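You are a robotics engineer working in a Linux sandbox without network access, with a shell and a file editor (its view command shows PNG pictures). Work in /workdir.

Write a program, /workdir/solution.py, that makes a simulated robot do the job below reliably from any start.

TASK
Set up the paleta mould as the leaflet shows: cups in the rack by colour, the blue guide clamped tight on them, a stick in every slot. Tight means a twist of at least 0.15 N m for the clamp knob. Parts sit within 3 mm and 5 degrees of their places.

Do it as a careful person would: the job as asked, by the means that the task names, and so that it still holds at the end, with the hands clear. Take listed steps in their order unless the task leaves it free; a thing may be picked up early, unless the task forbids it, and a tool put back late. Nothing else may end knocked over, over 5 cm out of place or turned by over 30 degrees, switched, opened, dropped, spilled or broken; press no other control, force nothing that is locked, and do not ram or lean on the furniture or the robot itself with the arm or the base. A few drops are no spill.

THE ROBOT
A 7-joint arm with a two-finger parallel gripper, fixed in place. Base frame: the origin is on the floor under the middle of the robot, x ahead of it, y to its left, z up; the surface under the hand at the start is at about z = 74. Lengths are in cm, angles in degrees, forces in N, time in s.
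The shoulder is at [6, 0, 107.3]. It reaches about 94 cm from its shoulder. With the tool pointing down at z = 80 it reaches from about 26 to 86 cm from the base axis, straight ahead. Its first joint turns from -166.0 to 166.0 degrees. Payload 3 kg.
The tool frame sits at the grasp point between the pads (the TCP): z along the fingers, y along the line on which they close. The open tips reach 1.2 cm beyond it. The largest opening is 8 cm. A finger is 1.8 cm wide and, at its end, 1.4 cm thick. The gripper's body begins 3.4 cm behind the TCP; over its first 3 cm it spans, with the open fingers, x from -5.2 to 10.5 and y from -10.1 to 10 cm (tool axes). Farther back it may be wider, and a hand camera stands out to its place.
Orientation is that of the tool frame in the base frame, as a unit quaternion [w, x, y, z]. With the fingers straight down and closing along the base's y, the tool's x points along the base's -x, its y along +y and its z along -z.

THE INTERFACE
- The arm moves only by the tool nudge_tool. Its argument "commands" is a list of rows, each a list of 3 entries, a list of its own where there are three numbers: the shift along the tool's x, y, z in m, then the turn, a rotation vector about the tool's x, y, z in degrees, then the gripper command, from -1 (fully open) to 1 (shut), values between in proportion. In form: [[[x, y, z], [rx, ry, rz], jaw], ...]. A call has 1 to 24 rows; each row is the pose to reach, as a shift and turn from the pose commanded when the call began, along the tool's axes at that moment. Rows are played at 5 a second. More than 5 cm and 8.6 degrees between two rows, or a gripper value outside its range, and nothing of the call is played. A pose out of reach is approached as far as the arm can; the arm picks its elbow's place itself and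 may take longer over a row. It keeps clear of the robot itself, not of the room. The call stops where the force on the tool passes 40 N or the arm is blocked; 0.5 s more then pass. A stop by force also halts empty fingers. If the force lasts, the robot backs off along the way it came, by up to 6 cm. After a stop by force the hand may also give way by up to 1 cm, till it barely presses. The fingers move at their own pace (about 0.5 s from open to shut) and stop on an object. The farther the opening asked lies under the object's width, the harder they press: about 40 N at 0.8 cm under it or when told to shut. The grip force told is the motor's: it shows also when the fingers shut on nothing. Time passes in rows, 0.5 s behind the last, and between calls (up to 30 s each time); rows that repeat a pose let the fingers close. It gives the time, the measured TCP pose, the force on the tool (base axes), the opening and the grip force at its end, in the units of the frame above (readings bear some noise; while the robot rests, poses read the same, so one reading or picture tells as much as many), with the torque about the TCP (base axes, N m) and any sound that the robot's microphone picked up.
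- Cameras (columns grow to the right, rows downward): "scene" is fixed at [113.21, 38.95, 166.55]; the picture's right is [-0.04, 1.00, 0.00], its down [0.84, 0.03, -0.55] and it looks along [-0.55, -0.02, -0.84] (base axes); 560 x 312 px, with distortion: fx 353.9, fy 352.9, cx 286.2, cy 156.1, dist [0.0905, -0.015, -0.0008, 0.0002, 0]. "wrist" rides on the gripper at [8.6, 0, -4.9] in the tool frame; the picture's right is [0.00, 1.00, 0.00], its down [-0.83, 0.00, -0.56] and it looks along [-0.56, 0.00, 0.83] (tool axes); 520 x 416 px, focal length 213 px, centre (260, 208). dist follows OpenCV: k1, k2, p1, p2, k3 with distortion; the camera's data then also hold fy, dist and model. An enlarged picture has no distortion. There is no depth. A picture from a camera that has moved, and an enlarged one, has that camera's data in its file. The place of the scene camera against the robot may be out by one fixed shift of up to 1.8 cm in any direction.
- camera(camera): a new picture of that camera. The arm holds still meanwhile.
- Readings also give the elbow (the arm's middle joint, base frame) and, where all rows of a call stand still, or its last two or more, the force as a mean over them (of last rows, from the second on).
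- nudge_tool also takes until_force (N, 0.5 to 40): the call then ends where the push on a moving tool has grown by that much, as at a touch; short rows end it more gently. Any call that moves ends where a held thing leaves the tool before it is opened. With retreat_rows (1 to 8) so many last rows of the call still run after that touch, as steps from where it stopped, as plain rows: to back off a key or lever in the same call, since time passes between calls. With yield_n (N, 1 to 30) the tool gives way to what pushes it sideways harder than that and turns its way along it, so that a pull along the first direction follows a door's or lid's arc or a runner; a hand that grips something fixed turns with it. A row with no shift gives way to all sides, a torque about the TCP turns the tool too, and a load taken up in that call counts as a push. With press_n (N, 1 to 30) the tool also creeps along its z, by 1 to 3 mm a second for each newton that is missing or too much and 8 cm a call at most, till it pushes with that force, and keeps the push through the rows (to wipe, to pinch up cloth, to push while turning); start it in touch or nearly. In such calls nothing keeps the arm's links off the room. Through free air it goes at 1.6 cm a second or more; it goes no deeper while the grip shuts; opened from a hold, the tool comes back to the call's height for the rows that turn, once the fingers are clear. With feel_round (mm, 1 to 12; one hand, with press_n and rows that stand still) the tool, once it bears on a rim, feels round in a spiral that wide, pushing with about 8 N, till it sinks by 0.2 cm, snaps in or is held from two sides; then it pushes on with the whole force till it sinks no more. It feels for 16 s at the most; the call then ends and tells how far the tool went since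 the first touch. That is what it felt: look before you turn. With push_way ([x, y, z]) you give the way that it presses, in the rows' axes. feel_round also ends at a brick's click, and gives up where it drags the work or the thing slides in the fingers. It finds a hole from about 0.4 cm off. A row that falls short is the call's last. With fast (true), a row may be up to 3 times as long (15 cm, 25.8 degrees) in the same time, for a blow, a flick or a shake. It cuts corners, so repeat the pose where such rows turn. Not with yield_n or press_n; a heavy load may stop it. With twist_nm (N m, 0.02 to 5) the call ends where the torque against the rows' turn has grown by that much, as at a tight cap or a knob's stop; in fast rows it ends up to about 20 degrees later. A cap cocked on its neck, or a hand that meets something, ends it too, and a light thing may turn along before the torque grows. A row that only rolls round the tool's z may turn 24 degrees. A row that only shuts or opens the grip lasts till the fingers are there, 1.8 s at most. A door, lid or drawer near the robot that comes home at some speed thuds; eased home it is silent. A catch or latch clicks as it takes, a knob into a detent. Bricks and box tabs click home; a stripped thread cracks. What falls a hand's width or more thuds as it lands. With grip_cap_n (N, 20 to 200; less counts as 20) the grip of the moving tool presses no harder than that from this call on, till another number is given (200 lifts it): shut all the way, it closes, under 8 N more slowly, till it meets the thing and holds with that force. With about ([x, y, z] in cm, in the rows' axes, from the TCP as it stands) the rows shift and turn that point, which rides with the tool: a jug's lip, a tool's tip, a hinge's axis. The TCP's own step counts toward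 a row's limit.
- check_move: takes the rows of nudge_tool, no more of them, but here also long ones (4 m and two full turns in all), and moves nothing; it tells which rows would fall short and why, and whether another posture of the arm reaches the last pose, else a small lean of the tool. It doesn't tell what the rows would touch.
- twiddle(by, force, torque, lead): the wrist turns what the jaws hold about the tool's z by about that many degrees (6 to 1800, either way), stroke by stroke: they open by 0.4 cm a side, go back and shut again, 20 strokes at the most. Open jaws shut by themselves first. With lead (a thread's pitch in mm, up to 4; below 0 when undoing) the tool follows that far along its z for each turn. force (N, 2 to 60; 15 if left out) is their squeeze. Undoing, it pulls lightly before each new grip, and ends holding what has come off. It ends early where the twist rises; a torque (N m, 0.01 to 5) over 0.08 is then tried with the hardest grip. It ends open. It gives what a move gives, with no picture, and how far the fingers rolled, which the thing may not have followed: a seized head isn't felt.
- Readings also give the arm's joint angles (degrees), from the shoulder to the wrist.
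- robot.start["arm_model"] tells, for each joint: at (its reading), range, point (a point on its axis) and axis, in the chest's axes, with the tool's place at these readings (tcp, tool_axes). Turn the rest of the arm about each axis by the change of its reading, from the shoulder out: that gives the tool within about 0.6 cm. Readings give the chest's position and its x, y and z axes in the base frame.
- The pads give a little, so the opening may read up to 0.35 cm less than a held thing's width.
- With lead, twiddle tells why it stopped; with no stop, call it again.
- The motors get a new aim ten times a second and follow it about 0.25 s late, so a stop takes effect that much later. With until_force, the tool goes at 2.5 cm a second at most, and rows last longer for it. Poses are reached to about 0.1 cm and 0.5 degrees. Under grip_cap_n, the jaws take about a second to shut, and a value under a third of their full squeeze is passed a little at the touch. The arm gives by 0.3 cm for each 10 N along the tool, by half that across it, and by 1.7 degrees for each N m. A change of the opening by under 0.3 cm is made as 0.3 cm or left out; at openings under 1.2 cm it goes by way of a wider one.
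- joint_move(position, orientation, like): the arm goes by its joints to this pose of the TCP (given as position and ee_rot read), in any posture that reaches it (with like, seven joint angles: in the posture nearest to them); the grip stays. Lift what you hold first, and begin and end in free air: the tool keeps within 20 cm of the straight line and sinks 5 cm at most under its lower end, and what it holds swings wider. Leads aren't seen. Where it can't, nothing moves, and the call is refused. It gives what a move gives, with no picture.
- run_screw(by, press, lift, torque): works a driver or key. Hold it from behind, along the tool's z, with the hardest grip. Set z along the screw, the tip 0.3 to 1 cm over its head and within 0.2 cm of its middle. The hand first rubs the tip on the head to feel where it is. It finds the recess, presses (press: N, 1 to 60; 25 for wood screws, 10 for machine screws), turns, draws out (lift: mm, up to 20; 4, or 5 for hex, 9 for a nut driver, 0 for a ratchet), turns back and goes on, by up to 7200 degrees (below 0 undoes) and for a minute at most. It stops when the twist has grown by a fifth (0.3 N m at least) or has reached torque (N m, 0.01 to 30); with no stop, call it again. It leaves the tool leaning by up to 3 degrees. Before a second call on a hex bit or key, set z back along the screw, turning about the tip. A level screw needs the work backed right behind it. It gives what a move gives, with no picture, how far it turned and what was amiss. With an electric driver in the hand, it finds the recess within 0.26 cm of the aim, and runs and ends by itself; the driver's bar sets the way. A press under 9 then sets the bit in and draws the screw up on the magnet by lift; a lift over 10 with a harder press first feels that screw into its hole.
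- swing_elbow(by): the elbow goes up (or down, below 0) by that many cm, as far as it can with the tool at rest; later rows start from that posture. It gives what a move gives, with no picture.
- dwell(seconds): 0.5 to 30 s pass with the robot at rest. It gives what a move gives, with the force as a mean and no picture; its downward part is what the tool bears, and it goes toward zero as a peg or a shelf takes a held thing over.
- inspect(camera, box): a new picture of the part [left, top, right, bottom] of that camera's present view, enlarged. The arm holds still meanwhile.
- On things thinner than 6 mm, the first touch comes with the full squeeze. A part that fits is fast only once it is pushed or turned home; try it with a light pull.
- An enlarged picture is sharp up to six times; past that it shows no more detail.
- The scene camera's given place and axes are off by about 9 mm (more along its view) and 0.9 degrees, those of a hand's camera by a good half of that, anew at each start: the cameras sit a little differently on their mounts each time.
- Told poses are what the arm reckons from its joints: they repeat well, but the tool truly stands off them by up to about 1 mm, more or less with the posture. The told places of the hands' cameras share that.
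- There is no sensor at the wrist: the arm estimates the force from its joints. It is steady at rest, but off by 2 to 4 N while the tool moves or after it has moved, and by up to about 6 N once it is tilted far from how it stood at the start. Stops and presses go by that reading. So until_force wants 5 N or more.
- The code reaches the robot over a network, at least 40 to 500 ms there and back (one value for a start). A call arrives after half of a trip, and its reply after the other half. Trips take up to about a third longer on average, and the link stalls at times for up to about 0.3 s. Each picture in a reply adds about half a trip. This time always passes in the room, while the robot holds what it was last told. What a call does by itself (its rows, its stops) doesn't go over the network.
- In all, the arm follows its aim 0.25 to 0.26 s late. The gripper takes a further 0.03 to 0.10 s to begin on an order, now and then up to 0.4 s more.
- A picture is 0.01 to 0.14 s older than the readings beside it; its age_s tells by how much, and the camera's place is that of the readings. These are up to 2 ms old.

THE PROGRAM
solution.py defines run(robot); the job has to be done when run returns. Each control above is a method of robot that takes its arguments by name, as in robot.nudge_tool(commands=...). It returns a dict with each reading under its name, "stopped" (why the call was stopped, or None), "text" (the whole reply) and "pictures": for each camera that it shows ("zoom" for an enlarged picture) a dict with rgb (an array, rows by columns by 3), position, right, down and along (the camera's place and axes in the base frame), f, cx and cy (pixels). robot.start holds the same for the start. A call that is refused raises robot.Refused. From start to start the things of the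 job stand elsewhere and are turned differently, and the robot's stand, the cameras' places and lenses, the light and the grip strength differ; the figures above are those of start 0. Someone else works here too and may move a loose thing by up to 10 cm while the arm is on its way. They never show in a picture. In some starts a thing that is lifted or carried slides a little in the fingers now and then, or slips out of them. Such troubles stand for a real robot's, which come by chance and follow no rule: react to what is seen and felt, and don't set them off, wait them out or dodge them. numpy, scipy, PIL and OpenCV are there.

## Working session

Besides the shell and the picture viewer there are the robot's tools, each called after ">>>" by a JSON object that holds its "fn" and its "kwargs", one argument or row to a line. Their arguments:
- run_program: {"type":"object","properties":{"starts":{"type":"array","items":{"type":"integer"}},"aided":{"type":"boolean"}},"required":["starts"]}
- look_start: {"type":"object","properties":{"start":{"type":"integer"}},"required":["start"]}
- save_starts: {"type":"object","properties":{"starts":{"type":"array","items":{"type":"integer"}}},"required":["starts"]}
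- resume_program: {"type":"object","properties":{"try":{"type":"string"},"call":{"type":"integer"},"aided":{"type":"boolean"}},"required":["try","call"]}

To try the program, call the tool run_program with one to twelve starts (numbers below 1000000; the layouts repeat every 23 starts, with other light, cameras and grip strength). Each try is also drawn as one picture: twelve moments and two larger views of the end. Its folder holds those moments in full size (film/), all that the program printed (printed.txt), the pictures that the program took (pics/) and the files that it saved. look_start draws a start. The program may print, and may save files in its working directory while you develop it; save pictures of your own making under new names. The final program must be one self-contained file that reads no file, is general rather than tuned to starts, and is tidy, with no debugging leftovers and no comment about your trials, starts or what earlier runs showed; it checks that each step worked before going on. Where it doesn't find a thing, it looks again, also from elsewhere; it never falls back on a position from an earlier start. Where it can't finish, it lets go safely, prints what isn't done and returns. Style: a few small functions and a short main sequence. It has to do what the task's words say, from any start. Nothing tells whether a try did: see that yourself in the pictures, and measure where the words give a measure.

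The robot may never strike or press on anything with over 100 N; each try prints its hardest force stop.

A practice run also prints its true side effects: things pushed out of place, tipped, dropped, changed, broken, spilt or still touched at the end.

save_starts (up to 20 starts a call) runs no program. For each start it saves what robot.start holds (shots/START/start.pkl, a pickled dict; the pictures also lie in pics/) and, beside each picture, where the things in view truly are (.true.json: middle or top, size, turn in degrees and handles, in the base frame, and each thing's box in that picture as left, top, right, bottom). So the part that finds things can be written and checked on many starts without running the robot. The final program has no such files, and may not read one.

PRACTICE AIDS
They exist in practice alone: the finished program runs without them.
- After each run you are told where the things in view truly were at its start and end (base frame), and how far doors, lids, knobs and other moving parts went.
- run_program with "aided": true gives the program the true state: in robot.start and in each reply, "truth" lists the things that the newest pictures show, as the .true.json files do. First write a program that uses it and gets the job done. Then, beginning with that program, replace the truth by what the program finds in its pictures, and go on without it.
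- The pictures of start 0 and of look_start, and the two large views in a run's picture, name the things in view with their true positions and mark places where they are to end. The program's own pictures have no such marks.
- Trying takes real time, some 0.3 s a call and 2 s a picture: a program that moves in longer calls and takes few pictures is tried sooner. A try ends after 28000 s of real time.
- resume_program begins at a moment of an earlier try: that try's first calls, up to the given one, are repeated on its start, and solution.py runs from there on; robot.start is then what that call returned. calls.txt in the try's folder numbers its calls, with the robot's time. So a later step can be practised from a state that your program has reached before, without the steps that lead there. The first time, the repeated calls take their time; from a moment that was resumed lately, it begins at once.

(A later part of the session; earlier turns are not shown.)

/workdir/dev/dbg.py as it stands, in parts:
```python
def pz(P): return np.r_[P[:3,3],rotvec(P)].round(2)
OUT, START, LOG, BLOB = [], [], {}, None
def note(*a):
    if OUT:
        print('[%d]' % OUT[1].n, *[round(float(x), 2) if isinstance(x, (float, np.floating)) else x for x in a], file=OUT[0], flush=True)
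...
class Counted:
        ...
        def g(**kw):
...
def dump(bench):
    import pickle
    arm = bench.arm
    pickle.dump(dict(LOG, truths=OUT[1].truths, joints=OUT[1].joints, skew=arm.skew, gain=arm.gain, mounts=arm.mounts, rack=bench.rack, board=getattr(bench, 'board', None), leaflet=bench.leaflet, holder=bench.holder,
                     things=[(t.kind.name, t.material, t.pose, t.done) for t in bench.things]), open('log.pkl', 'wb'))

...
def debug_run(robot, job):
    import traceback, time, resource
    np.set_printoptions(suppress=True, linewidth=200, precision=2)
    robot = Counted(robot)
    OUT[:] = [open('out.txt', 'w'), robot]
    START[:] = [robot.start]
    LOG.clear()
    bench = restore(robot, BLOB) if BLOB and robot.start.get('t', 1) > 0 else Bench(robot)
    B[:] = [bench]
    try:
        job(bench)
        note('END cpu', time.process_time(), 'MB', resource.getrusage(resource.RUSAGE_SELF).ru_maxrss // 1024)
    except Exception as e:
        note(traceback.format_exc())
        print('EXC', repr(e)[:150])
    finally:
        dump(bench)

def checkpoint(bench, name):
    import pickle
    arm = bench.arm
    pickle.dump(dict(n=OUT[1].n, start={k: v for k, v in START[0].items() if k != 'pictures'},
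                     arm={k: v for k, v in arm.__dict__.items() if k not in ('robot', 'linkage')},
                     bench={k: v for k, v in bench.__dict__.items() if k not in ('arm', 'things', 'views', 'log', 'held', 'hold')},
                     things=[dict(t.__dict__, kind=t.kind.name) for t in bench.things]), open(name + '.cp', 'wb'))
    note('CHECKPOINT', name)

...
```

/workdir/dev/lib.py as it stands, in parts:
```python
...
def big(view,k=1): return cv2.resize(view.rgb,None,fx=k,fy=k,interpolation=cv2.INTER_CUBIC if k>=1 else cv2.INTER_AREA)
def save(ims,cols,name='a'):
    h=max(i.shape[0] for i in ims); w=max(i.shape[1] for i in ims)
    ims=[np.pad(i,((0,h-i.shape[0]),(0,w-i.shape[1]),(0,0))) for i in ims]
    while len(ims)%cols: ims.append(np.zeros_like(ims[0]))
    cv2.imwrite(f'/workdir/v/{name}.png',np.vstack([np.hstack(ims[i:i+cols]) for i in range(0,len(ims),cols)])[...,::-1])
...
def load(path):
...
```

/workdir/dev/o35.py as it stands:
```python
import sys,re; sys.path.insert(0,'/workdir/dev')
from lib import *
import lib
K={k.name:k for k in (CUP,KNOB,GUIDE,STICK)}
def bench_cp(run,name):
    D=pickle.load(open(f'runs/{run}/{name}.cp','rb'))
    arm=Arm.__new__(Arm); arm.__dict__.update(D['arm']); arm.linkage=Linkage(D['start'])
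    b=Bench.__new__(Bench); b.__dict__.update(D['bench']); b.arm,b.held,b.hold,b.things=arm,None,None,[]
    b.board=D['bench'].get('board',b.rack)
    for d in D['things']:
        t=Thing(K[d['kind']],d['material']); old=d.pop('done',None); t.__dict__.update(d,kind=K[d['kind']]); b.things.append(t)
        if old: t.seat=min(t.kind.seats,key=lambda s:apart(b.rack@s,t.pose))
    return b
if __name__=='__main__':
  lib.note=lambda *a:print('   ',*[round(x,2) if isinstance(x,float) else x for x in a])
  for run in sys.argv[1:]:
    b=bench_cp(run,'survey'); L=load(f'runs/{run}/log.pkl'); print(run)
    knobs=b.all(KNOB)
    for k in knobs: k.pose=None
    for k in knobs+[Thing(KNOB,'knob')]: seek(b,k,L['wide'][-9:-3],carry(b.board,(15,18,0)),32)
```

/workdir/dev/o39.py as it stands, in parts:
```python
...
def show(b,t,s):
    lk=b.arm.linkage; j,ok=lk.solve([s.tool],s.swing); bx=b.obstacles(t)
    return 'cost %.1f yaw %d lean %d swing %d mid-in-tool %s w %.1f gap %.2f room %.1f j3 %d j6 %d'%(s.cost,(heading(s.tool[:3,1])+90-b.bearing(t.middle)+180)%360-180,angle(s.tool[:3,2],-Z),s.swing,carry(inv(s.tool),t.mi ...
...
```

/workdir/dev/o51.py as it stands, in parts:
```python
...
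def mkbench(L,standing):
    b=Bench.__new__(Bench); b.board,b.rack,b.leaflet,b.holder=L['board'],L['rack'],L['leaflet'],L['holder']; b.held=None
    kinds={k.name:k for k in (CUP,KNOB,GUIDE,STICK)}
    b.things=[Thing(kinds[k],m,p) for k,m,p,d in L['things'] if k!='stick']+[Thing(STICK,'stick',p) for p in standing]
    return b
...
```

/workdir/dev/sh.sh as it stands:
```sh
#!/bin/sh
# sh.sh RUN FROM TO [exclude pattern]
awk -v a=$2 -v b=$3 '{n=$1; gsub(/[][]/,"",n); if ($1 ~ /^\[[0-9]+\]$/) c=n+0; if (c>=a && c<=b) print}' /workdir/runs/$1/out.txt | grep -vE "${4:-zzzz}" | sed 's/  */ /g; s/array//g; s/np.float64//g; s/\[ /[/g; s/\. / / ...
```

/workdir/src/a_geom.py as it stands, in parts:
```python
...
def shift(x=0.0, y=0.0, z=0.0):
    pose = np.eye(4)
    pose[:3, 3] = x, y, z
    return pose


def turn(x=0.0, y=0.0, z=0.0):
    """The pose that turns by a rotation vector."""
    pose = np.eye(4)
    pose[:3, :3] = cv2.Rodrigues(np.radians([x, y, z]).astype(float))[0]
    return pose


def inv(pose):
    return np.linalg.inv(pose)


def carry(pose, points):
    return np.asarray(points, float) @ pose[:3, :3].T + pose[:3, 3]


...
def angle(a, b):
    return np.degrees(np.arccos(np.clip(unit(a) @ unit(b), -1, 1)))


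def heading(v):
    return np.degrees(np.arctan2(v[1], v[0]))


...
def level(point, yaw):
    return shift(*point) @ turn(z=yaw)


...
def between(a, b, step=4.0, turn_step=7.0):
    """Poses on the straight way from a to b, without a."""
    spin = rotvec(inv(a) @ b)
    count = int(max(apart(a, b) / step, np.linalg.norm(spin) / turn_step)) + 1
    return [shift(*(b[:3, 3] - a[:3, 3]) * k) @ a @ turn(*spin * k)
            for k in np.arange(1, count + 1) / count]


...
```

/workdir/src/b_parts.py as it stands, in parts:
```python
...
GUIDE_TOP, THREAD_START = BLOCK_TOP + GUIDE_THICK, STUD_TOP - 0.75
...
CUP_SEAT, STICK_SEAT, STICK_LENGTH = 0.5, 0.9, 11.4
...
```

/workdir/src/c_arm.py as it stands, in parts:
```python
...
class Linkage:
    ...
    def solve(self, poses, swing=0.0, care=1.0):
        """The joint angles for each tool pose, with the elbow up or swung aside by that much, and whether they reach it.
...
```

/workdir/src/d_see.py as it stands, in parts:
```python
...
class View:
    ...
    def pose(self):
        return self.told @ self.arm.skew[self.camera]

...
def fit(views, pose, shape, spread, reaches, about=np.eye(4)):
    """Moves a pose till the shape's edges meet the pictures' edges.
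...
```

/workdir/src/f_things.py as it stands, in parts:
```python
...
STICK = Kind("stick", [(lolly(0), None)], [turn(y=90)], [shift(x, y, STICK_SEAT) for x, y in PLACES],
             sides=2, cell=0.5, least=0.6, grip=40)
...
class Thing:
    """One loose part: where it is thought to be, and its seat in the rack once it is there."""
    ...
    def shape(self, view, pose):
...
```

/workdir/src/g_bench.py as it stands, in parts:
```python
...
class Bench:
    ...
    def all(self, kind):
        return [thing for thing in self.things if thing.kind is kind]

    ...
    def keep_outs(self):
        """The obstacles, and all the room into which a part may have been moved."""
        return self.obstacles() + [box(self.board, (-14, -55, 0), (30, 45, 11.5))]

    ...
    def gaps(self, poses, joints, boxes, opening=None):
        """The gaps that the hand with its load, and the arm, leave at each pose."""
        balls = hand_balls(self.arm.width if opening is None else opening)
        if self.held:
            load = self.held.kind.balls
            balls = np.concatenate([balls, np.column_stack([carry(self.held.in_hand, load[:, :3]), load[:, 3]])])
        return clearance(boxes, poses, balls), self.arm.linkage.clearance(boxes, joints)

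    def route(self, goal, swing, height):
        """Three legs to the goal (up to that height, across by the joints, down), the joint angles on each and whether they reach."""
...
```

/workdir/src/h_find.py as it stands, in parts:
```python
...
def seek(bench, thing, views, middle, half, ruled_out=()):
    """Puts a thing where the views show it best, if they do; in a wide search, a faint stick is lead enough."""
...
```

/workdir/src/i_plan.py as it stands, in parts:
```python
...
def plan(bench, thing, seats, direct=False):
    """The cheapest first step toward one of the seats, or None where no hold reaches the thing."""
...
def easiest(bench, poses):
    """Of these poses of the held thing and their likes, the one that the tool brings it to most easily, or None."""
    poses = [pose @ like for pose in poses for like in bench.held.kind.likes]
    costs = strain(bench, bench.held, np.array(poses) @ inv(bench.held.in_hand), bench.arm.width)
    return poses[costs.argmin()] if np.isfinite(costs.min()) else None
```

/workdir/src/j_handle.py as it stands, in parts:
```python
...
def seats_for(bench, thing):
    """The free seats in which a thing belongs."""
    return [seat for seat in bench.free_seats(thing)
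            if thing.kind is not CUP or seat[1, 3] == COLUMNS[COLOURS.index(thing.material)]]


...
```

>>> {"fn": "resume_program", "kwargs": {
  "try": "034_start21",
  "call": 510,
  "aided": true
}}

```text
start 21: the program ran to its end; ended at 1265 s after 111 calls; force stops 0; side effects: pm stick3 is still touched; picture: runs/038_start21/film.png
truly, at the start (base frame, cm): red paleta cup middle [62.7, 25.0, 79.6], turned -150.0 degrees; paleta stick middle [31.7, 63.5, 80.9], turned 135.0 degrees; red paleta cup middle [84.5, 26.6, 79.6], turned -156.0 degrees; paleta stick middle [27.5, 59.3, 80.9], turned 135.0 degrees; yellow paleta cup middle [54.8, 22.8, 79.6], turned 91.0 degrees; paleta stick middle [28.8, 66.5, 80.9], turned 135.0 degrees; yellow paleta cup middle [68.7, 37.8, 79.6], turned -101.0 degrees; paleta stick middle [24.5, 62.3, 80.9], turned 135.0 degrees; green paleta cup middle [73.8, 31.2, 79.6], turned 137.0 degrees; paleta stick middle [25.8, 69.5, 80.9], turned 135.0 degrees; green paleta cup middle [66.5, 11.4, 79.6], turned 22.0 degrees; paleta stick middle [21.5, 65.2, 80.9], turned 135.0 degrees; purple paleta cup middle [60.8, 31.8, 79.6], turned 135.0 degrees; paleta stick middle [22.8, 72.4, 80.9], turned 135.0 degrees; purple paleta cup middle [74.5, 23.2, 79.6], turned 49.0 degrees; paleta stick middle [18.6, 68.2, 80.9], turned 135.0 degrees
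truly, at the end (base frame, cm): paleta stick middle [32.0, 63.8, 80.9], turned 135.0 degrees; red paleta cup middle [52.9, 38.3, 80.1], turned -45.0 degrees; paleta stick middle [27.5, 59.3, 80.9], turned 135.0 degrees; paleta stick middle [28.7, 66.5, 80.9], turned 135.0 degrees; yellow paleta cup middle [48.5, 42.6, 80.1], turned -45.0 degrees; paleta stick middle [19.7, 55.4, 78.8], turned -47.0 degrees; paleta stick middle [25.8, 69.4, 80.9], turned 135.0 degrees; green paleta cup middle [44.2, 47.1, 80.1], turned 135.0 degrees; paleta stick middle [21.5, 65.2, 80.9], turned 135.0 degrees; purple paleta cup middle [39.7, 51.4, 80.1], turned 135.0 degrees; paleta stick middle [22.8, 72.4, 80.9], turned 135.0 degrees; paleta stick middle [18.6, 68.2, 80.9], turned 135.0 degrees; stick guide middle [44.5, 42.9, 86.1], turned 135.0 degrees; clamp knob middle [54.5, 32.9, 86.4], turned 38.0 degrees; clamp knob middle [34.5, 53.0, 86.4], turned -37.0 degrees; paleta work board middle [48.4, 47.0, 76.1], turned 135.0 degrees
EXC Trouble('no clear way for the arm')
```

```bash
cd /workdir && W=200 dev/sh.sh 038_start21 510 700 pocket | head -24
```

```text
[525] plan stick 0.04 [5.58 23.62 -0.04 0.02 -1.85 0.88] hold [0 0 11.1 -127.28 127.28 0 ] 0.2 stop [-2.6 -9.3 0.9 0 0 0 ]
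[527] links [64.6 33.5 4.1 97 -3.7 48.1 -65.4] 12.54
[529] lower False [-0.01 -0.01 -0.03 0.3 0.12 -0.25] [0.1 0.1 0.1]
[530] grip 0.16 [-0.01 -0.02 -0.03 0.3 0.12 -0.25] [66.3 36.9 2.1 97.5 -3.1 43.7 -65.5]
[533] TROUBLE TEST DROP 0/9 [5.37 23.76 15.75 -127.47 125 -2.48] 0
[552] plan stick 0.04 [-0.45 27.8 -0.04 0.1 -1.69 0.89] hold [0 0 11.1 -127.28 127.28 0 ] 0.2 stop [-2.6 -9.3 0.9 0 0 0 ]
[554] links [69.6 28 4.3 106.3 -3.6 44.4 -59.7] 12.51
[556] lower False [-0.01 -0.04 -0.04 -0.28 -0.11 0.24] [0.5 0.8 -1.6]
[557] grip 0.16 [-0.01 -0.05 -0.06 -0.18 -0.15 0.24] [69.6 31.8 4.3 106.3 -4.3 40.6 -58.8]
[560] ! nudge_tool t=1167.5 None {'heard': 'thud'} [29.18, 56.51, 100.43] [62.5, 13.7, 5.5, 111.2, -1.9, 53.5, -66.4] 1.56
[560] TROUBLE TEST DROP 1/10 [-1.21 20.41 25.23 -127.12 125.45 -1.28] 0
[579] seek stick 10 0.41 [-12.45 26.37 0.14 0.73 90.85 -0.63]
[597] seek stick 7 0.77 [-14.52 26.43 0.23 0.98 90.01 -0.97]
[613] seek stick 7 0.88 [-14.52 26.43 0.07 1 90.06 -1.03]
[613] plan stick 4.02 [-14.52 26.43 0.07 1 90.06 -1.03] hold [-1.32 0 8.72 0 130 0 ] 1.0 stop [-2.6 9.3 0.9 0 0 0 ]
[617] links [75.6 26.4 2.5 129 -113.8 24.4 -37.3] 11.02
[619] lower False [-0.18 -0.05 0.21 0.01 -0.37 0.36] [0.6 0.6 -1.5]
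[620] grip 0.94 [-0.19 -0.05 0.2 0.01 -0.37 0.36] [76.7 32.3 1.8 125.9 -118 25.3 -31.5]
[621] TROUBLE no clear way for the arm [-11.9 26.37 4.61 169.05 -2.42 60.82] 0.94
[621] Traceback (most recent call last):
 File "solution.py", line 1780, in persist
 if attempt(bench, *arguments):
 ~~~~~~~^^^^^^^^^^^^^^^^^^^
 File "solution.py", line 1840, in install
```

```bash
cd /workdir && python3 - <<'EOF'
s=open('dev/dbg.py').read()
s=s.replace("        note(traceback.format_exc())\n","        note(traceback.format_exc()[-900:]); checkpoint(bench, 'fail')\n")
s=s.replace("pickle.dump(dict(n=OUT[1].n, start=","pickle.dump(dict(n=OUT[1].n, held=bench.things.index(bench.held) if bench.held else None, start=")
open('dev/dbg.py','w').write(s)
EOF
cat > /tmp/t.py <<'EOF'
exec(open('/workdir/dev/o35.py').read().split("if __name__")[0])
b=bench_cp('034_start21','knobs'); S=b.all(STICK); s=S[3]
def P(v): return shift(*v[:3])@turn(*v[3:])
s.pose=b.rack@P([-14.52,26.43,0.07,1,90.06,-1.03]); st=plan(b,s,seats_for(b,s)); print(st.cost,pz(st.hold.pose))
arm=b.arm; arm.pose=b.rack@P([-11.9,26.37,4.61,169.05,-2.42,60.82]); arm.joints=arm.linkage.solve([arm.pose])[0][0]; arm.width=.94; print(arm.joints,pz(arm.pose))
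b.held,b.hold=s,st.hold; s.in_hand=inv(st.hold.pose)
seat=shift(z=st.hold.drop)@st.seat; pose=easiest(b,[b.rack@seat]); goal=shift(z=GUIDE_TOP-STICK_SEAT-st.hold.drop+2)@pose@inv(s.in_hand); print(pz(goal))
for h in (0,4,9,12,16,21,27,34,42):
    legs,J,r=b.route(goal,0,min(arm.pose[2,3],goal[2,3])+h); G=[np.array(b.gaps(*leg,b.keep_outs())).T for leg in zip(legs,J)]
    print(h,r,J[1][0].round(),J[1][-1].round(),G[0][0].round(1),[g.min(0).round(1) for g in G])
EOF
python3 /tmp/t.py
```

```text
4.015879124583856 [ -1.32   0.     8.72   0.   130.     0.  ]
[  77.99   26.8     0.    128.66 -113.47   23.22  -36.37] [  17.39   53.23   79.81 -146.05  -57.59  -52.42]
[ 36.94  48.56  96.02 137.17  56.37 -63.97]
0 True [  78.   27.    0.  129. -113.   23.  -36.] [  54.   47.    0.   65.    8.  117. -170.] [-3.4  6.2] [array([-3.4,  6.2]), array([-6.1,  3.1]), array([ 0.6, 15.6])]
4 True [  77.   21.    0.  132. -107.   22.  -44.] [  54.   47.    0.   65.    8.  117. -170.] [-3.4  6.2] [array([-5.4,  6.2]), array([-4.4,  6.9]), array([ 0.6, 15.6])]
9 True [ 77.  13.   0. 135. -97.  21. -55.] [  54.   47.    0.   65.    8.  117. -170.] [-3.4  6.2] [array([-5.6,  6.2]), array([-1.3, 11.6]), array([ 0.6, 15.6])]
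12 True [ 77.   9.   0. 136. -90.  21. -63.] [  54.   47.    0.   65.    8.  117. -170.] [-3.4  6.2] [array([-5.8,  6.2]), array([-0.9, 14.5]), array([ 0.6, 15.6])]
16 True [ 77.   3.   0. 138. -80.  21. -73.] [  54.   47.    0.   65.    8.  117. -170.] [-3.4  6.2] [array([-5.7,  6.2]), array([-0.4, 15.6]), array([ 0.6, 15.6])]
21 True [ 78.  -3.   0. 140. -67.  23. -86.] [  54.   45.    0.   61.    9.  123. -169.] [-3.4  6.2] [array([-5.7,  6.2]), array([ 4.4, 18.1]), array([ 0.6, 15.6])]
27 True [ 79. -10.   0. 139. -54.  27. -99.] [  54.   45.    0.   53.    9.  131. -168.] [-3.4  6.2] [array([-5.7,  6.2]), array([10.4, 18.1]), array([ 0.6, 15.6])]
34 False [  81.  -15.    0.  136.  -43.   35. -111.] [  53.   59.    0.   31.   14.  153. -162.] [-3.4  6.2] [array([-5.5,  6.2]), array([12. , 11.1]), array([ 0.6, 11.1])]
42 False [  83.  -19.    0.  128.  -36.   44. -120.] [ 47. 104.   0.  31. 112. 176. -71.] [-3.4  6.2] [array([-5.6,  6.2]), array([-10.2, -10.5]), array([  0.6, -10.1])]
```

```bash
cd /workdir && python3 - <<'EOF'
import sys; sys.path.insert(0,'/workdir/dev'); from ed import *
sub('g_bench',"(-14, -55, 0), (30, 45, 11.5)","(-14, -55, -20), (30, 45, 11.5)")
EOF
dev/mk t11 runs/034_start21/knobs.cp
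```

```text
call 510
```

>>> {"fn": "resume_program", "kwargs": {
  "try": "034_start21",
  "call": 510,
  "aided": true
}}

```text
start 21: the program ran to its end; ended at 3362 s after 1425 calls; force stops 0; side effects: none; picture: runs/039_start21/film.png
truly, at the start (base frame, cm): red paleta cup middle [62.7, 25.0, 79.6], turned -150.0 degrees; paleta stick middle [31.7, 63.5, 80.9], turned 135.0 degrees; red paleta cup middle [84.5, 26.6, 79.6], turned -156.0 degrees; paleta stick middle [27.5, 59.3, 80.9], turned 135.0 degrees; yellow paleta cup middle [54.8, 22.8, 79.6], turned 91.0 degrees; paleta stick middle [28.8, 66.5, 80.9], turned 135.0 degrees; yellow paleta cup middle [68.7, 37.8, 79.6], turned -101.0 degrees; paleta stick middle [24.5, 62.3, 80.9], turned 135.0 degrees; green paleta cup middle [73.8, 31.2, 79.6], turned 137.0 degrees; paleta stick middle [25.8, 69.5, 80.9], turned 135.0 degrees; green paleta cup middle [66.5, 11.4, 79.6], turned 22.0 degrees; paleta stick middle [21.5, 65.2, 80.9], turned 135.0 degrees; purple paleta cup middle [60.8, 31.8, 79.6], turned 135.0 degrees; paleta stick middle [22.8, 72.4, 80.9], turned 135.0 degrees; purple paleta cup middle [74.5, 23.2, 79.6], turned 49.0 degrees; paleta stick middle [18.6, 68.2, 80.9], turned 135.0 degrees
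truly, at the end (base frame, cm): paleta stick middle [48.5, 42.5, 81.8], turned 135.0 degrees; red paleta cup middle [52.9, 38.3, 80.1], turned -45.0 degrees; paleta stick middle [49.1, 34.5, 81.8], turned -43.0 degrees; yellow paleta cup middle [44.8, 38.9, 80.1], turned 135.0 degrees; paleta stick middle [39.7, 51.3, 81.8], turned -45.0 degrees; yellow paleta cup middle [48.5, 42.6, 80.1], turned -45.0 degrees; paleta stick middle [52.9, 38.0, 81.8], turned -45.0 degrees; green paleta cup middle [40.4, 43.3, 80.1], turned 135.0 degrees; paleta stick middle [44.9, 38.8, 81.8], turned 135.0 degrees; green paleta cup middle [44.1, 47.1, 80.1], turned 135.0 degrees; paleta stick middle [33.3, 56.1, 80.7], turned 135.0 degrees; purple paleta cup middle [39.7, 51.4, 80.1], turned 135.0 degrees; paleta stick middle [44.3, 47.1, 81.8], turned 137.0 degrees; purple paleta cup middle [36.1, 47.7, 80.1], turned 135.0 degrees; paleta stick middle [36.1, 47.6, 81.8], turned 135.0 degrees; stick guide middle [44.5, 42.8, 86.1], turned 135.0 degrees
EXC Lost('a stick was not found')
```

```bash
cd /workdir && grep -E "TROUBLE|plan|DRAG|seated|seek|END|Error|down" runs/039_start21/out.txt | tr -s ' ' | sed -E 's/\[ /[/g; s/hold \[([^ ]+) ([^ ]+) ([^ ]+) [^]]*\]/h\3/; s/(stop \[[^ ]+ [^ ]+ [^ ]+).*/\1/; s/(seated stick \w+ [0-9.]+).*/\1/' | cut -c1-105
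```

```text
[525] plan stick 0.04 [5.6 23.61 -0.04 -0. -1.88 0.81] h11.1 0.2 stop [-2.6 -9.3 0.9
[533] TROUBLE TEST DROP 0/9 [5.35 23.79 15.82 -126.97 125.3 -1.42] 0
[551] plan stick 0.04 [-0.48 36.17 -0.04 0.1 -1.68 -0.37] h11.1 0.2 stop [-2.6 -9.3 0.9
[560] TROUBLE TEST DROP 1/12 [-1.18 28.46 25.13 -125.98 126.8 -1.38] 0
[578] seek stick 10 0.66 [-2.32 35.19 0.26 113.75 25.19 -113.21]
[594] seek stick 7 0.86 [-13.79 29.8 0.03 -19.83 88.54 19.79]
[594] plan stick 12.73 [-13.79 29.8 0.03 -19.83 88.54 19.79] h0.63 1.0 stop [-14.31 42.43 -1.1
[603] TROUBLE the stick sits badly in the hand [-13.21 30.09 4.43 34.43 -152.59 7.41] 0.94
[628] seek stick 7 0.97 [-20.55 42.12 -1.13 -36.12 84.73 36.06]
[647] seek stick 7 0.92 [-20.54 42.12 -1.16 -36.1 84.65 36.1 ]
[647] plan stick 5.17 [-20.54 42.12 -1.16 -36.1 84.65 36.1 ] h8.52 1.0 stop [-2.6 9.3 0.9
[674] seated stick False 0.35
[674] plan stick 0.04 [-0.33 27.9 -0.04 0.18 -1.69 0.03] h11.1 0.2 stop [-2.6 -9.3 0.9
[684] TROUBLE TEST DROP 8/10 [-2.53 -5.59 25.19 -127.27 127.02 0.26] 0
[711] seek stick 7 0.66 [-2.23 -0.4 10.68 91.7 -5.37 -5.21]
[745] seek stick 7 0.63 [-2.1 -0.38 10.38 88.69 -6.07 -6.25]
[745] plan stick 3.52 [-2.1 -0.38 10.38 88.69 -6.07 -6.25] h8.72 0.2 stop [2.6 -9.3 0.9
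[791] seated stick True 0.93
[791] plan stick 0.04 [-0.33 23.52 -0.05 0. -1.72 1.35] h11.1 0.2 stop [-2.6 -9.3 0.9
[800] TROUBLE TEST DROP 7/9 [-2.4 -5.7 25.19 -127.31 127.01 -0.3 ] 0
[828] seek stick 7 0.65 [-2.23 -0.17 10.67 91.74 -6.58 -6.43]
[862] seek stick 7 0.65 [-2.21 -0.12 10.69 91.91 -6.61 -6.47]
[862] plan stick 3.8 [-2.21 -0.12 10.69 91.91 -6.61 -6.47] h8.72 0.2 stop [-2.6 -9.3 0.9
[901] seated stick True 0.8
[901] plan stick 0.05 [-0.34 31.97 -0.04 0.07 -1.83 0.23] h11.1 0.2 stop [2.6 9.3 0.9
[910] TROUBLE TEST DROP 4/6 [2.01 13.12 25.15 -127.04 127.45 0.17] 0
[927] seek stick 10 0.41 [-2.27 33.14 0.19 85.28 0.12 -0.05]
[943] seek stick 7 0.38 [6.58 21.3 -0.02 57.18 -52.15 -73.26]
[943] seek stick 20 0.47 [7.21 21.42 2.78 0.29 -127.15 -127.15]
[961] seek stick 7 0.45 [6.87 38.27 2.96 69.29 69.49 -69.08]
[961] seek stick 20 0.42 [-1.65 38.31 2.93 69.49 69.64 -69.01]
[983] seek stick 62 0.4 [-14.4 -34.04 8.11 117.74 -34.74 -20.04]
[1004] seek stick 62 0.51 [1.1 18.98 0.08 18.88 0.94 6.58]
[1018] seek stick 7 0.48 [2.36 14.64 10.27 21.22 -171.66 -34.8 ]
[1018] seek stick 20 0.34 [-1.59 26.94 2.9 -69.43 69.34 69.25]
[1018] TROUBLE a stick was not found [4.71 15.82 18.89 -176.98 32.5 0.33] 1.56
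[1038] seek stick 7 0.85 [-2.57 -9.26 0.83 0.56 -0.46 0.15]
[1055] seek stick 7 0.76 [2.56 -9.38 0.79 -0.06 0.15 -0.12]
[1073] seek stick 10 0.45 [7.61 28.43 1.78 29.18 5.02 -163.5 ]
[1089] seek stick 7 0.98 [-2.68 9.23 0.85 0.1 0.18 0.24]
[1105] seek stick 7 0.86 [-2.56 -9.27 0.84 0.45 -0.42 0.08]
[1122] seek stick 7 0.75 [2.56 -9.39 0.76 -0.05 0.13 -0.22]
[1122] plan stick 0.74 [5.63 36.16 -0.04 0.1 -1.83 0.18] h11.1 0.2 stop [2.6 9.3 0.9
[1130] TROUBLE TEST DROP 12/26 [3.93 22.67 25.12 -177.6 -0.18 -22.69] 0
[1147] seek stick 10 0.89 [7.56 14.64 -0.07 -67.65 41.78 101.59]
[1165] seek stick 7 0.87 [7.54 14.67 0.05 -67.68 41.5 101.23]
[1165] plan stick 0.74 [5.64 31.97 -0.04 0.05 -1.86 0.41] h11.1 0.2 stop [2.6 9.3 0.9
[1176] TROUBLE TEST DROP 21/26 [3.14 12.74 25.18 -146.43 -88.86 -18.43] 0
[1194] seek stick 10 0.45 [3.89 27.44 12.3 -19.03 159.01 3.39]
[1210] seek stick 7 0.93 [3.08 14.18 10.19 82.69 59.52 -82.68]
[1227] seek stick 7 0.91 [3.07 14.19 10.21 82.68 59.49 -82.7 ]
[1227] plan stick 4.66 [3.07 14.19 10.21 82.68 59.49 -82.7 ] h10.42 1.0 stop [-2.6 -3.1 0.9
[1254] seated stick True 0.82
[1254] plan stick 0.74 [5.66 27.84 -0.07 0.01 -1.88 0.82] h11.1 0.2 stop [2.6 9.3 0.9
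[1265] TROUBLE TEST DROP 7/26 [4.47 22.19 25.27 167.59 -51.12 22.33] 0
[1284] seek stick 10 0.46 [-2.31 22.84 0.5 1.61 130.33 122.99]
[1300] seek stick 7 0.59 [1.18 19.08 0.06 17.96 1.01 10.23]
[1300] seek stick 20 0.75 [-6.89 22.73 0.22 71.96 68.62 -70.83]
[1316] seek stick 7 0.89 [-6.91 22.79 0.02 71.12 67.76 -71.45]
[1347] seek stick 7 0.9 [-2.7 -3.11 0.82 0. 0.64 -0.24]
[1347] plan stick 5.56 [-6.91 22.79 0.02 71.12 67.76 -71.45] h7.02 1.0 stop [2.6 -3.1 0.9
[1355] TROUBLE no clear way for the arm [-7.1 18.45 4.98 101.3 -106.3 36.98] 0.9
[1383] seek stick 7 0.95 [-14.14 42.6 -1.03 124.45 5.81 -124.61]
[1383] plan stick 4.58 [-14.14 42.6 -1.03 124.45 5.81 -124.61] h8.92 1.0 stop [2.6 9.3 0.9
[1447] seated stick True 0.94
[1447] plan stick 1.0 [5.59 23.6 -0.04 -0. 3.22 -0.02] h11.1 0.2 stop [2.6 -3.1 0.9
[1473] seated stick True 0.92
[1491] seek stick 7 0.86 [7.55 14.37 0.02 -69.21 41.96 100.96]
[1491] plan stick 4.15 [7.55 14.37 0.02 -69.21 41.96 100.96] h10.62 1.0 stop [2.6 3.1 0.9
[1524] seated stick False 0.41
[1542] seek stick 7 0.83 [3.95 3.08 7.37 -0.29 130.62 -0.2 ]
[1558] seek stick 7 0.88 [4. 3.05 7.4 0.45 130.7 0.18]
[1558] plan stick 4.67 [4. 3.05 7.4 0.45 130.7 0.18] h8.72 1.0 stop [2.6 3.1 0.9
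[1566] TROUBLE no clear way for the arm [6.95 3.11 9.77 -179.88 0.27 0.9 ] 0.94
[1599] seek stick 7 0.94 [-25.52 41.54 -1.02 -3.81 90.05 3.8 ]
[1599] plan stick 4.65 [-25.52 41.54 -1.02 -3.81 90.05 3.8 ] h8.92 1.0 stop [2.6 3.1 0.9
[1726] seated stick True 0.97
[1744] seek stick 10 0.45 [-2.23 23.22 0.36 1.71 128.92 124.24]
[1760] seek stick 7 0.54 [-3.69 21.31 0.55 -0.27 89.58 0.26]
[1760] seek stick 20 0.45 [6.99 21.46 2.88 -69.14 69.26 69.25]
[1777] seek stick 7 0.38 [0.07 27.21 2.81 -69.62 69.3 69.38]
[1777] seek stick 20 0.53 [-2.11 34.77 2.19 95.85 0.43 0.53]
[1795] seek stick 7 0.44 [-2.22 26.9 0.32 -69.12 69.09 69.37]
[1795] seek stick 20 0.63 [1.58 15.63 10.63 14.99 -177.16 -27.5 ]
[1813] seek stick 7 0.42 [-1.55 20.69 2.87 -69.65 69.44 69.28]
[1813] seek stick 20 0.49 [7.58 25.43 0.72 -66.75 66.88 70.6 ]
[1836] seek stick 62 0.43 [-14.4 -33.84 8.89 118.52 -27.66 -15.29]
[1863] seek stick 7 0.4 [-10.75 -38.88 -0.65 0.09 -126.78 -127.7 ]
[1863] seek stick 20 0.47 [-15.47 -31.26 3.86 65.36 56.16 -81.99]
[1882] seek stick 7 0.49 [-15.31 -30.45 3.69 65.48 56.06 -81.9 ]
[1882] seek stick 20 0.42 [-17.5 -42.1 5.94 -72.9 88.42 53.61]
[1912] seek stick 7 0.4 [-10.9 -26.23 -0.04 94.22 1.2 1.16]
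[1912] seek stick 20 0.37 [-15.11 -30.38 2.94 56.64 44.47 -92.61]
[1935] seek stick 62 0.42 [3.99 -0.9 9.8 68.64 68.49 -69.65]
[1935] TROUBLE a stick was not found [-13.91 15.62 29.94 107.84 -135.93 7.66] 2.3
```

```bash
cd /workdir && python3 - <<'EOF'
exec(open('/workdir/dev/lib.py').read())
L=load('runs/039_start21/log.pkl'); ims=[]
def t(v): return big(v,min(300/v.rgb.shape[1],240/v.rgb.shape[0]))
ims+=[t(v) for v in L['located'] if v.n==1018]
ims+=[t(v) for v in L['tips'] if 1500<v.n<1524][-2:]+[t(v) for v in L['placed'] if v.n in (674,1524)]
save(ims,4)
for n,T in L['truths']:
    if n==1018: print([(x['centre'],x['yaw'],x['tilt'],x['foot_top_z']) for x in T if x['name']=='paleta stick' and x['tilt']>5])
EOF
W=150 dev/sh.sh 039_start21 1500 1524 pocket | cut -c1-150
```

```text
[([33.3, 56.1, 80.7], 134.0, 18, [75.1, 86.3]), ([36.1, 47.6, 81.8], 136.0, 180, [76.1, 87.5])]
[1506] sight 0.85 [0 0.03 -0.13]
[1508] sight stick 0.57 [0.01 0.01] 0.17 [-1.29 -0.06 -0.07 -0.27 6.96 -0.23] tip [-1.48 -0.16 1.9 ]
[1511] sight stick 0.5 [-0.02 -0.04] 0.12 [-0.36 -0.01 -0.04 -0.07 1.91 -0.05] tip [-0.34 0 0.74]
[1514] sight stick 0.56 [0.02 0 ] 0.1 [-0.44 -0.01 -0.04 -0.04 2.35 -0.01] tip [-0.46 0.03 0.79]
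[1517] sight stick 0.5 [-0.01 0.01] 0.1 [-0.42 0.01 -0.05 -0.01 2.2 0.02] tip [-0.39 -0.05 0.7 ]
[1520] lower False [0.06 -0.04 0.11 0.06 -0.08 0.05] [0.6 -0.1 -0.7]
[1524] seated stick False 0.41 [-0.01 0.03 -0.11 0.02 0 -0.03]
```

View /workdir/v/a.png

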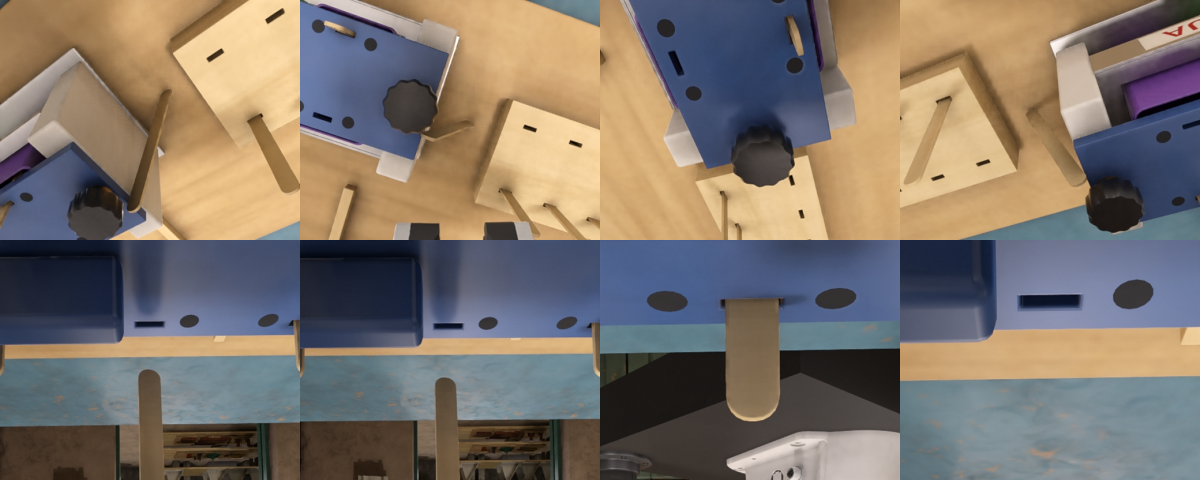

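```bash
cd /workdir && python3 - <<'EOF'
import sys; sys.path.insert(0,'/workdir/dev'); from ed import *
between('f_u_sticks','''    """Fits a stick, flat or on edge''',"    for view in views:\n        edges = sil",'''    """Fits a stick near these ends; gives its pose and how well its edges, long sides and tips show. A level one is flat or on edge."""
    axis, shape, shares = level(start, heading(end - start)) @ turn(y=angle(end - start, Z)), Thing(STICK, "any").shape, []
    steep = abs(axis[2, 2]) > 0.55
    slid = [fit(views, axis @ turn(z=roll), shape, (0, 0, 1, 0, 0, 0), (1.0, 0.6, 0.4))[0] for roll in range(0, 180, 30 if steep else 90)]
    pose, share = max((fit(views, pose, shape, (0.2, 0.2, 0.4, 1.5, 1.5, 10 * steep), (0.25, 0.2, 0.15, 0.12, 0.1), shift(*STICK.middle))
                       for pose in slid), key=lambda found: found[1])
''')
EOF
cat > /tmp/t.py <<'EOF'
__name__='x'; exec(open('/workdir/dev/o51.py').read())
L=load('runs/039_start21/log.pkl'); b=mkbench(L,[]); b.things+=[Thing(STICK,'stick',p) for k,m,p,d in L['things'] if k=='stick' and d]
s=Thing(STICK,'stick'); b.things.append(s); T=np.array([33.3,56.1,80.7]); _f=fit_stick
def fit_stick(views,walls,a,e):
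    p,sh=_f(views,walls,a,e)
    if np.linalg.norm(carry(p,STICK.middle)-T)<2: print('    ',np.round(sh,2),carry(p,STICK.middle)-T,pz(inv(b.rack)@p))
    return p,sh
for key,ns,h in (('located',(943,1018,1300,1760,1813),7),('around',(943,1018,1300),20)):
  for n in ns:
    V=[v for v in L[key] if v.n==n]; ok=seek(b,s,V,T,h); print(key,n,round(LAST[3],2),LAST[4])
V=[v for v in L['pockets'] if 920<v.n<930]; seek(b,s,V,carry(b.holder,3*Z),10); print(LAST[3:])
EOF
python3 /tmp/t.py; grep "sight stick" runs/039_start21/out.txt | tr -s ' ' | sed -E 's/\[ /[/g; s/sight stick [0-9.]+ \[[^]]*\]//; s/\[[^]]* ([^ ]+) [^ ]+ ?\] tip.*/\1/' | tr '\n' ';' | cut -c1-1200
```

```text
     [0.52 0.47 0.56] [-0.09 -0.1  -0.23] [ 1.33 18.93 -0.2  16.59 -0.6  11.68]
     [0.45 0.17 0.47] [ 1.3  -0.1  -0.48] [  1.68  15.76  10.64   7.03 172.4    9.23]
located 943 0.51 [ 1.33 18.93 -0.2  16.59 -0.6  11.68]
     [0.29 0.4  0.62] [-1.06  0.2  -1.62] [-0.06 20.75 -1.11 27.88  7.34 13.81]
     [0.36 0.45 0.34] [ 1.11 -0.25 -0.13] [  1.36  15.83  10.99 -16.46 170.29   6.76]
located 1018 0.44 [-0.06 20.75 -1.11 27.88  7.34 13.81]
     [0.39 0.45 0.42] [-0.33 -0.19 -1.57] [  0.8   19.59  -1.33  19.63  12.83 -44.64]
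     [0.32 0.3  0.53] [ 0.65 -0.6   0.75] [ 1.51 16.81  0.57  3.84  0.84  2.41]
     [0.25 0.34 0.31] [-0.82  0.53 -1.  ] [   1.77   15.29    9.34   16.34 -171.16  -49.11]
located 1300 0.88 [  2.65  23.88   4.08  59.51  98.38 -41.26]
     [0.53 0.72 0.66] [-0.18 -0.1  -0.15] [ 1.2  19.11 -0.07 17.92 -0.01 11.25]
     [0.47 0.72 0.35] [ 0.88 -0.19 -0.12] [   2.73   17.32   -0.22   11.07   10.61 -170.18]
located 1760 0.59 [ 1.2  19.11 -0.07 17.92 -0.01 11.25]
     [0.35 0.52 0.67] [-0.23  0.15 -1.6 ] [ 0.89 19.73 -1.35 23.16 -8.4  71.17]
     [0.33 0.5  0.47] [-0.51 -0.12  0.03] [ 0.4  19.86  0.35 24.95 -8.05 69.97]
located 1813 0.53 [ 0.89 19.73 -1.35 23.16 -8.4  71.17]
around 943 0.49 [  1.33  15.34  13.39   0.18 172.77  10.93]
around 1018 0.39 [  1.36  15.47  16.93 136.34 111.92   6.15]
     [0.42 0.3  0.47] [ 0.64 -0.57  1.15] [ 1.53 17.08  0.98  6.22  0.82  2.7 ]
     [0.57 0.48 0.47] [-0.26 -0.07 -0.49] [ 1.12 19.22 -0.4  18.14 -3.53 35.61]
around 1300 0.83 [  7.52  14.46   0.06 -69.    41.95 100.92]
(np.float64(0.43435535091063326), array([   7.94,   26.02,    1.73,   11.32, -103.26, -134.56]))
[665]  0.1 -0.73;[668]  0.1 -0.11;[768]  0.33 0.03;[771]  0.34 0.09;[774]  0.27 -0.13;[777]  0.28 -0.07;[782]  0.28 0.01;[785]  0.25 -0.08;[885]  0.24 0.05;[888]  0.25 -0.17;[891]  0.23 0.13;[894]  0.22 0.14;[1244]  0.32 0.17;[1247]  0.34 -0.18;[1404]  0.35 0.53;[1407]  0.39 -0.17;[1412]  0.38 0.05;[1417]  0.39 -0.64;[1422]  0.35 -0.64;[1425]  0.42 -0.14;[1430]  0.42 -0.21;[1433]  0.47 -0.2;[1438]  0.39 -0.59;[1441]  0.46 -0.27;[1463]  0.57 0.08;[1466]  0.6 0.04;[1508]  0.17 6.96;[1511]  0.12 1.91;[1514]  0.1 2.35;[1517]  0.1 2.2;[1621]  0.41 0.75;[1624]  0.47 -0.16;[1627]  0.46 -0.04;[1630]  0.47 -0.03;[1635]  0.46 -1.29;[1638]  0.5 -0.01;[1643]  0.47 -0.49;[1646]  0.5 -0.14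;[1651]  0.48 -0.68;[1654]  0.51 -0.15;[1659]  0.49 -0.24;[1662]  0.5 -0.18;[1665]  0.47 0.04;[1670]  0.48 -0.68;[1673]  0.57 -0.01;[1676]  0.5 0.;[1679]  0.54 -0.04;[1684]  0.5 -0.53;[1687]  0.51 -0.23;[1690]  0.52 -0.07;[1695]  0.49 -0.27;[1698]  0.54 -0.18;[1703]  0.49 -0.51;[1706]  0.53 -0.08;[1711]  0.5 -0.78;[1714]  0.55 -0.25;[1717]  0.58 0.05;[1720]  0.58 -0.17;
```

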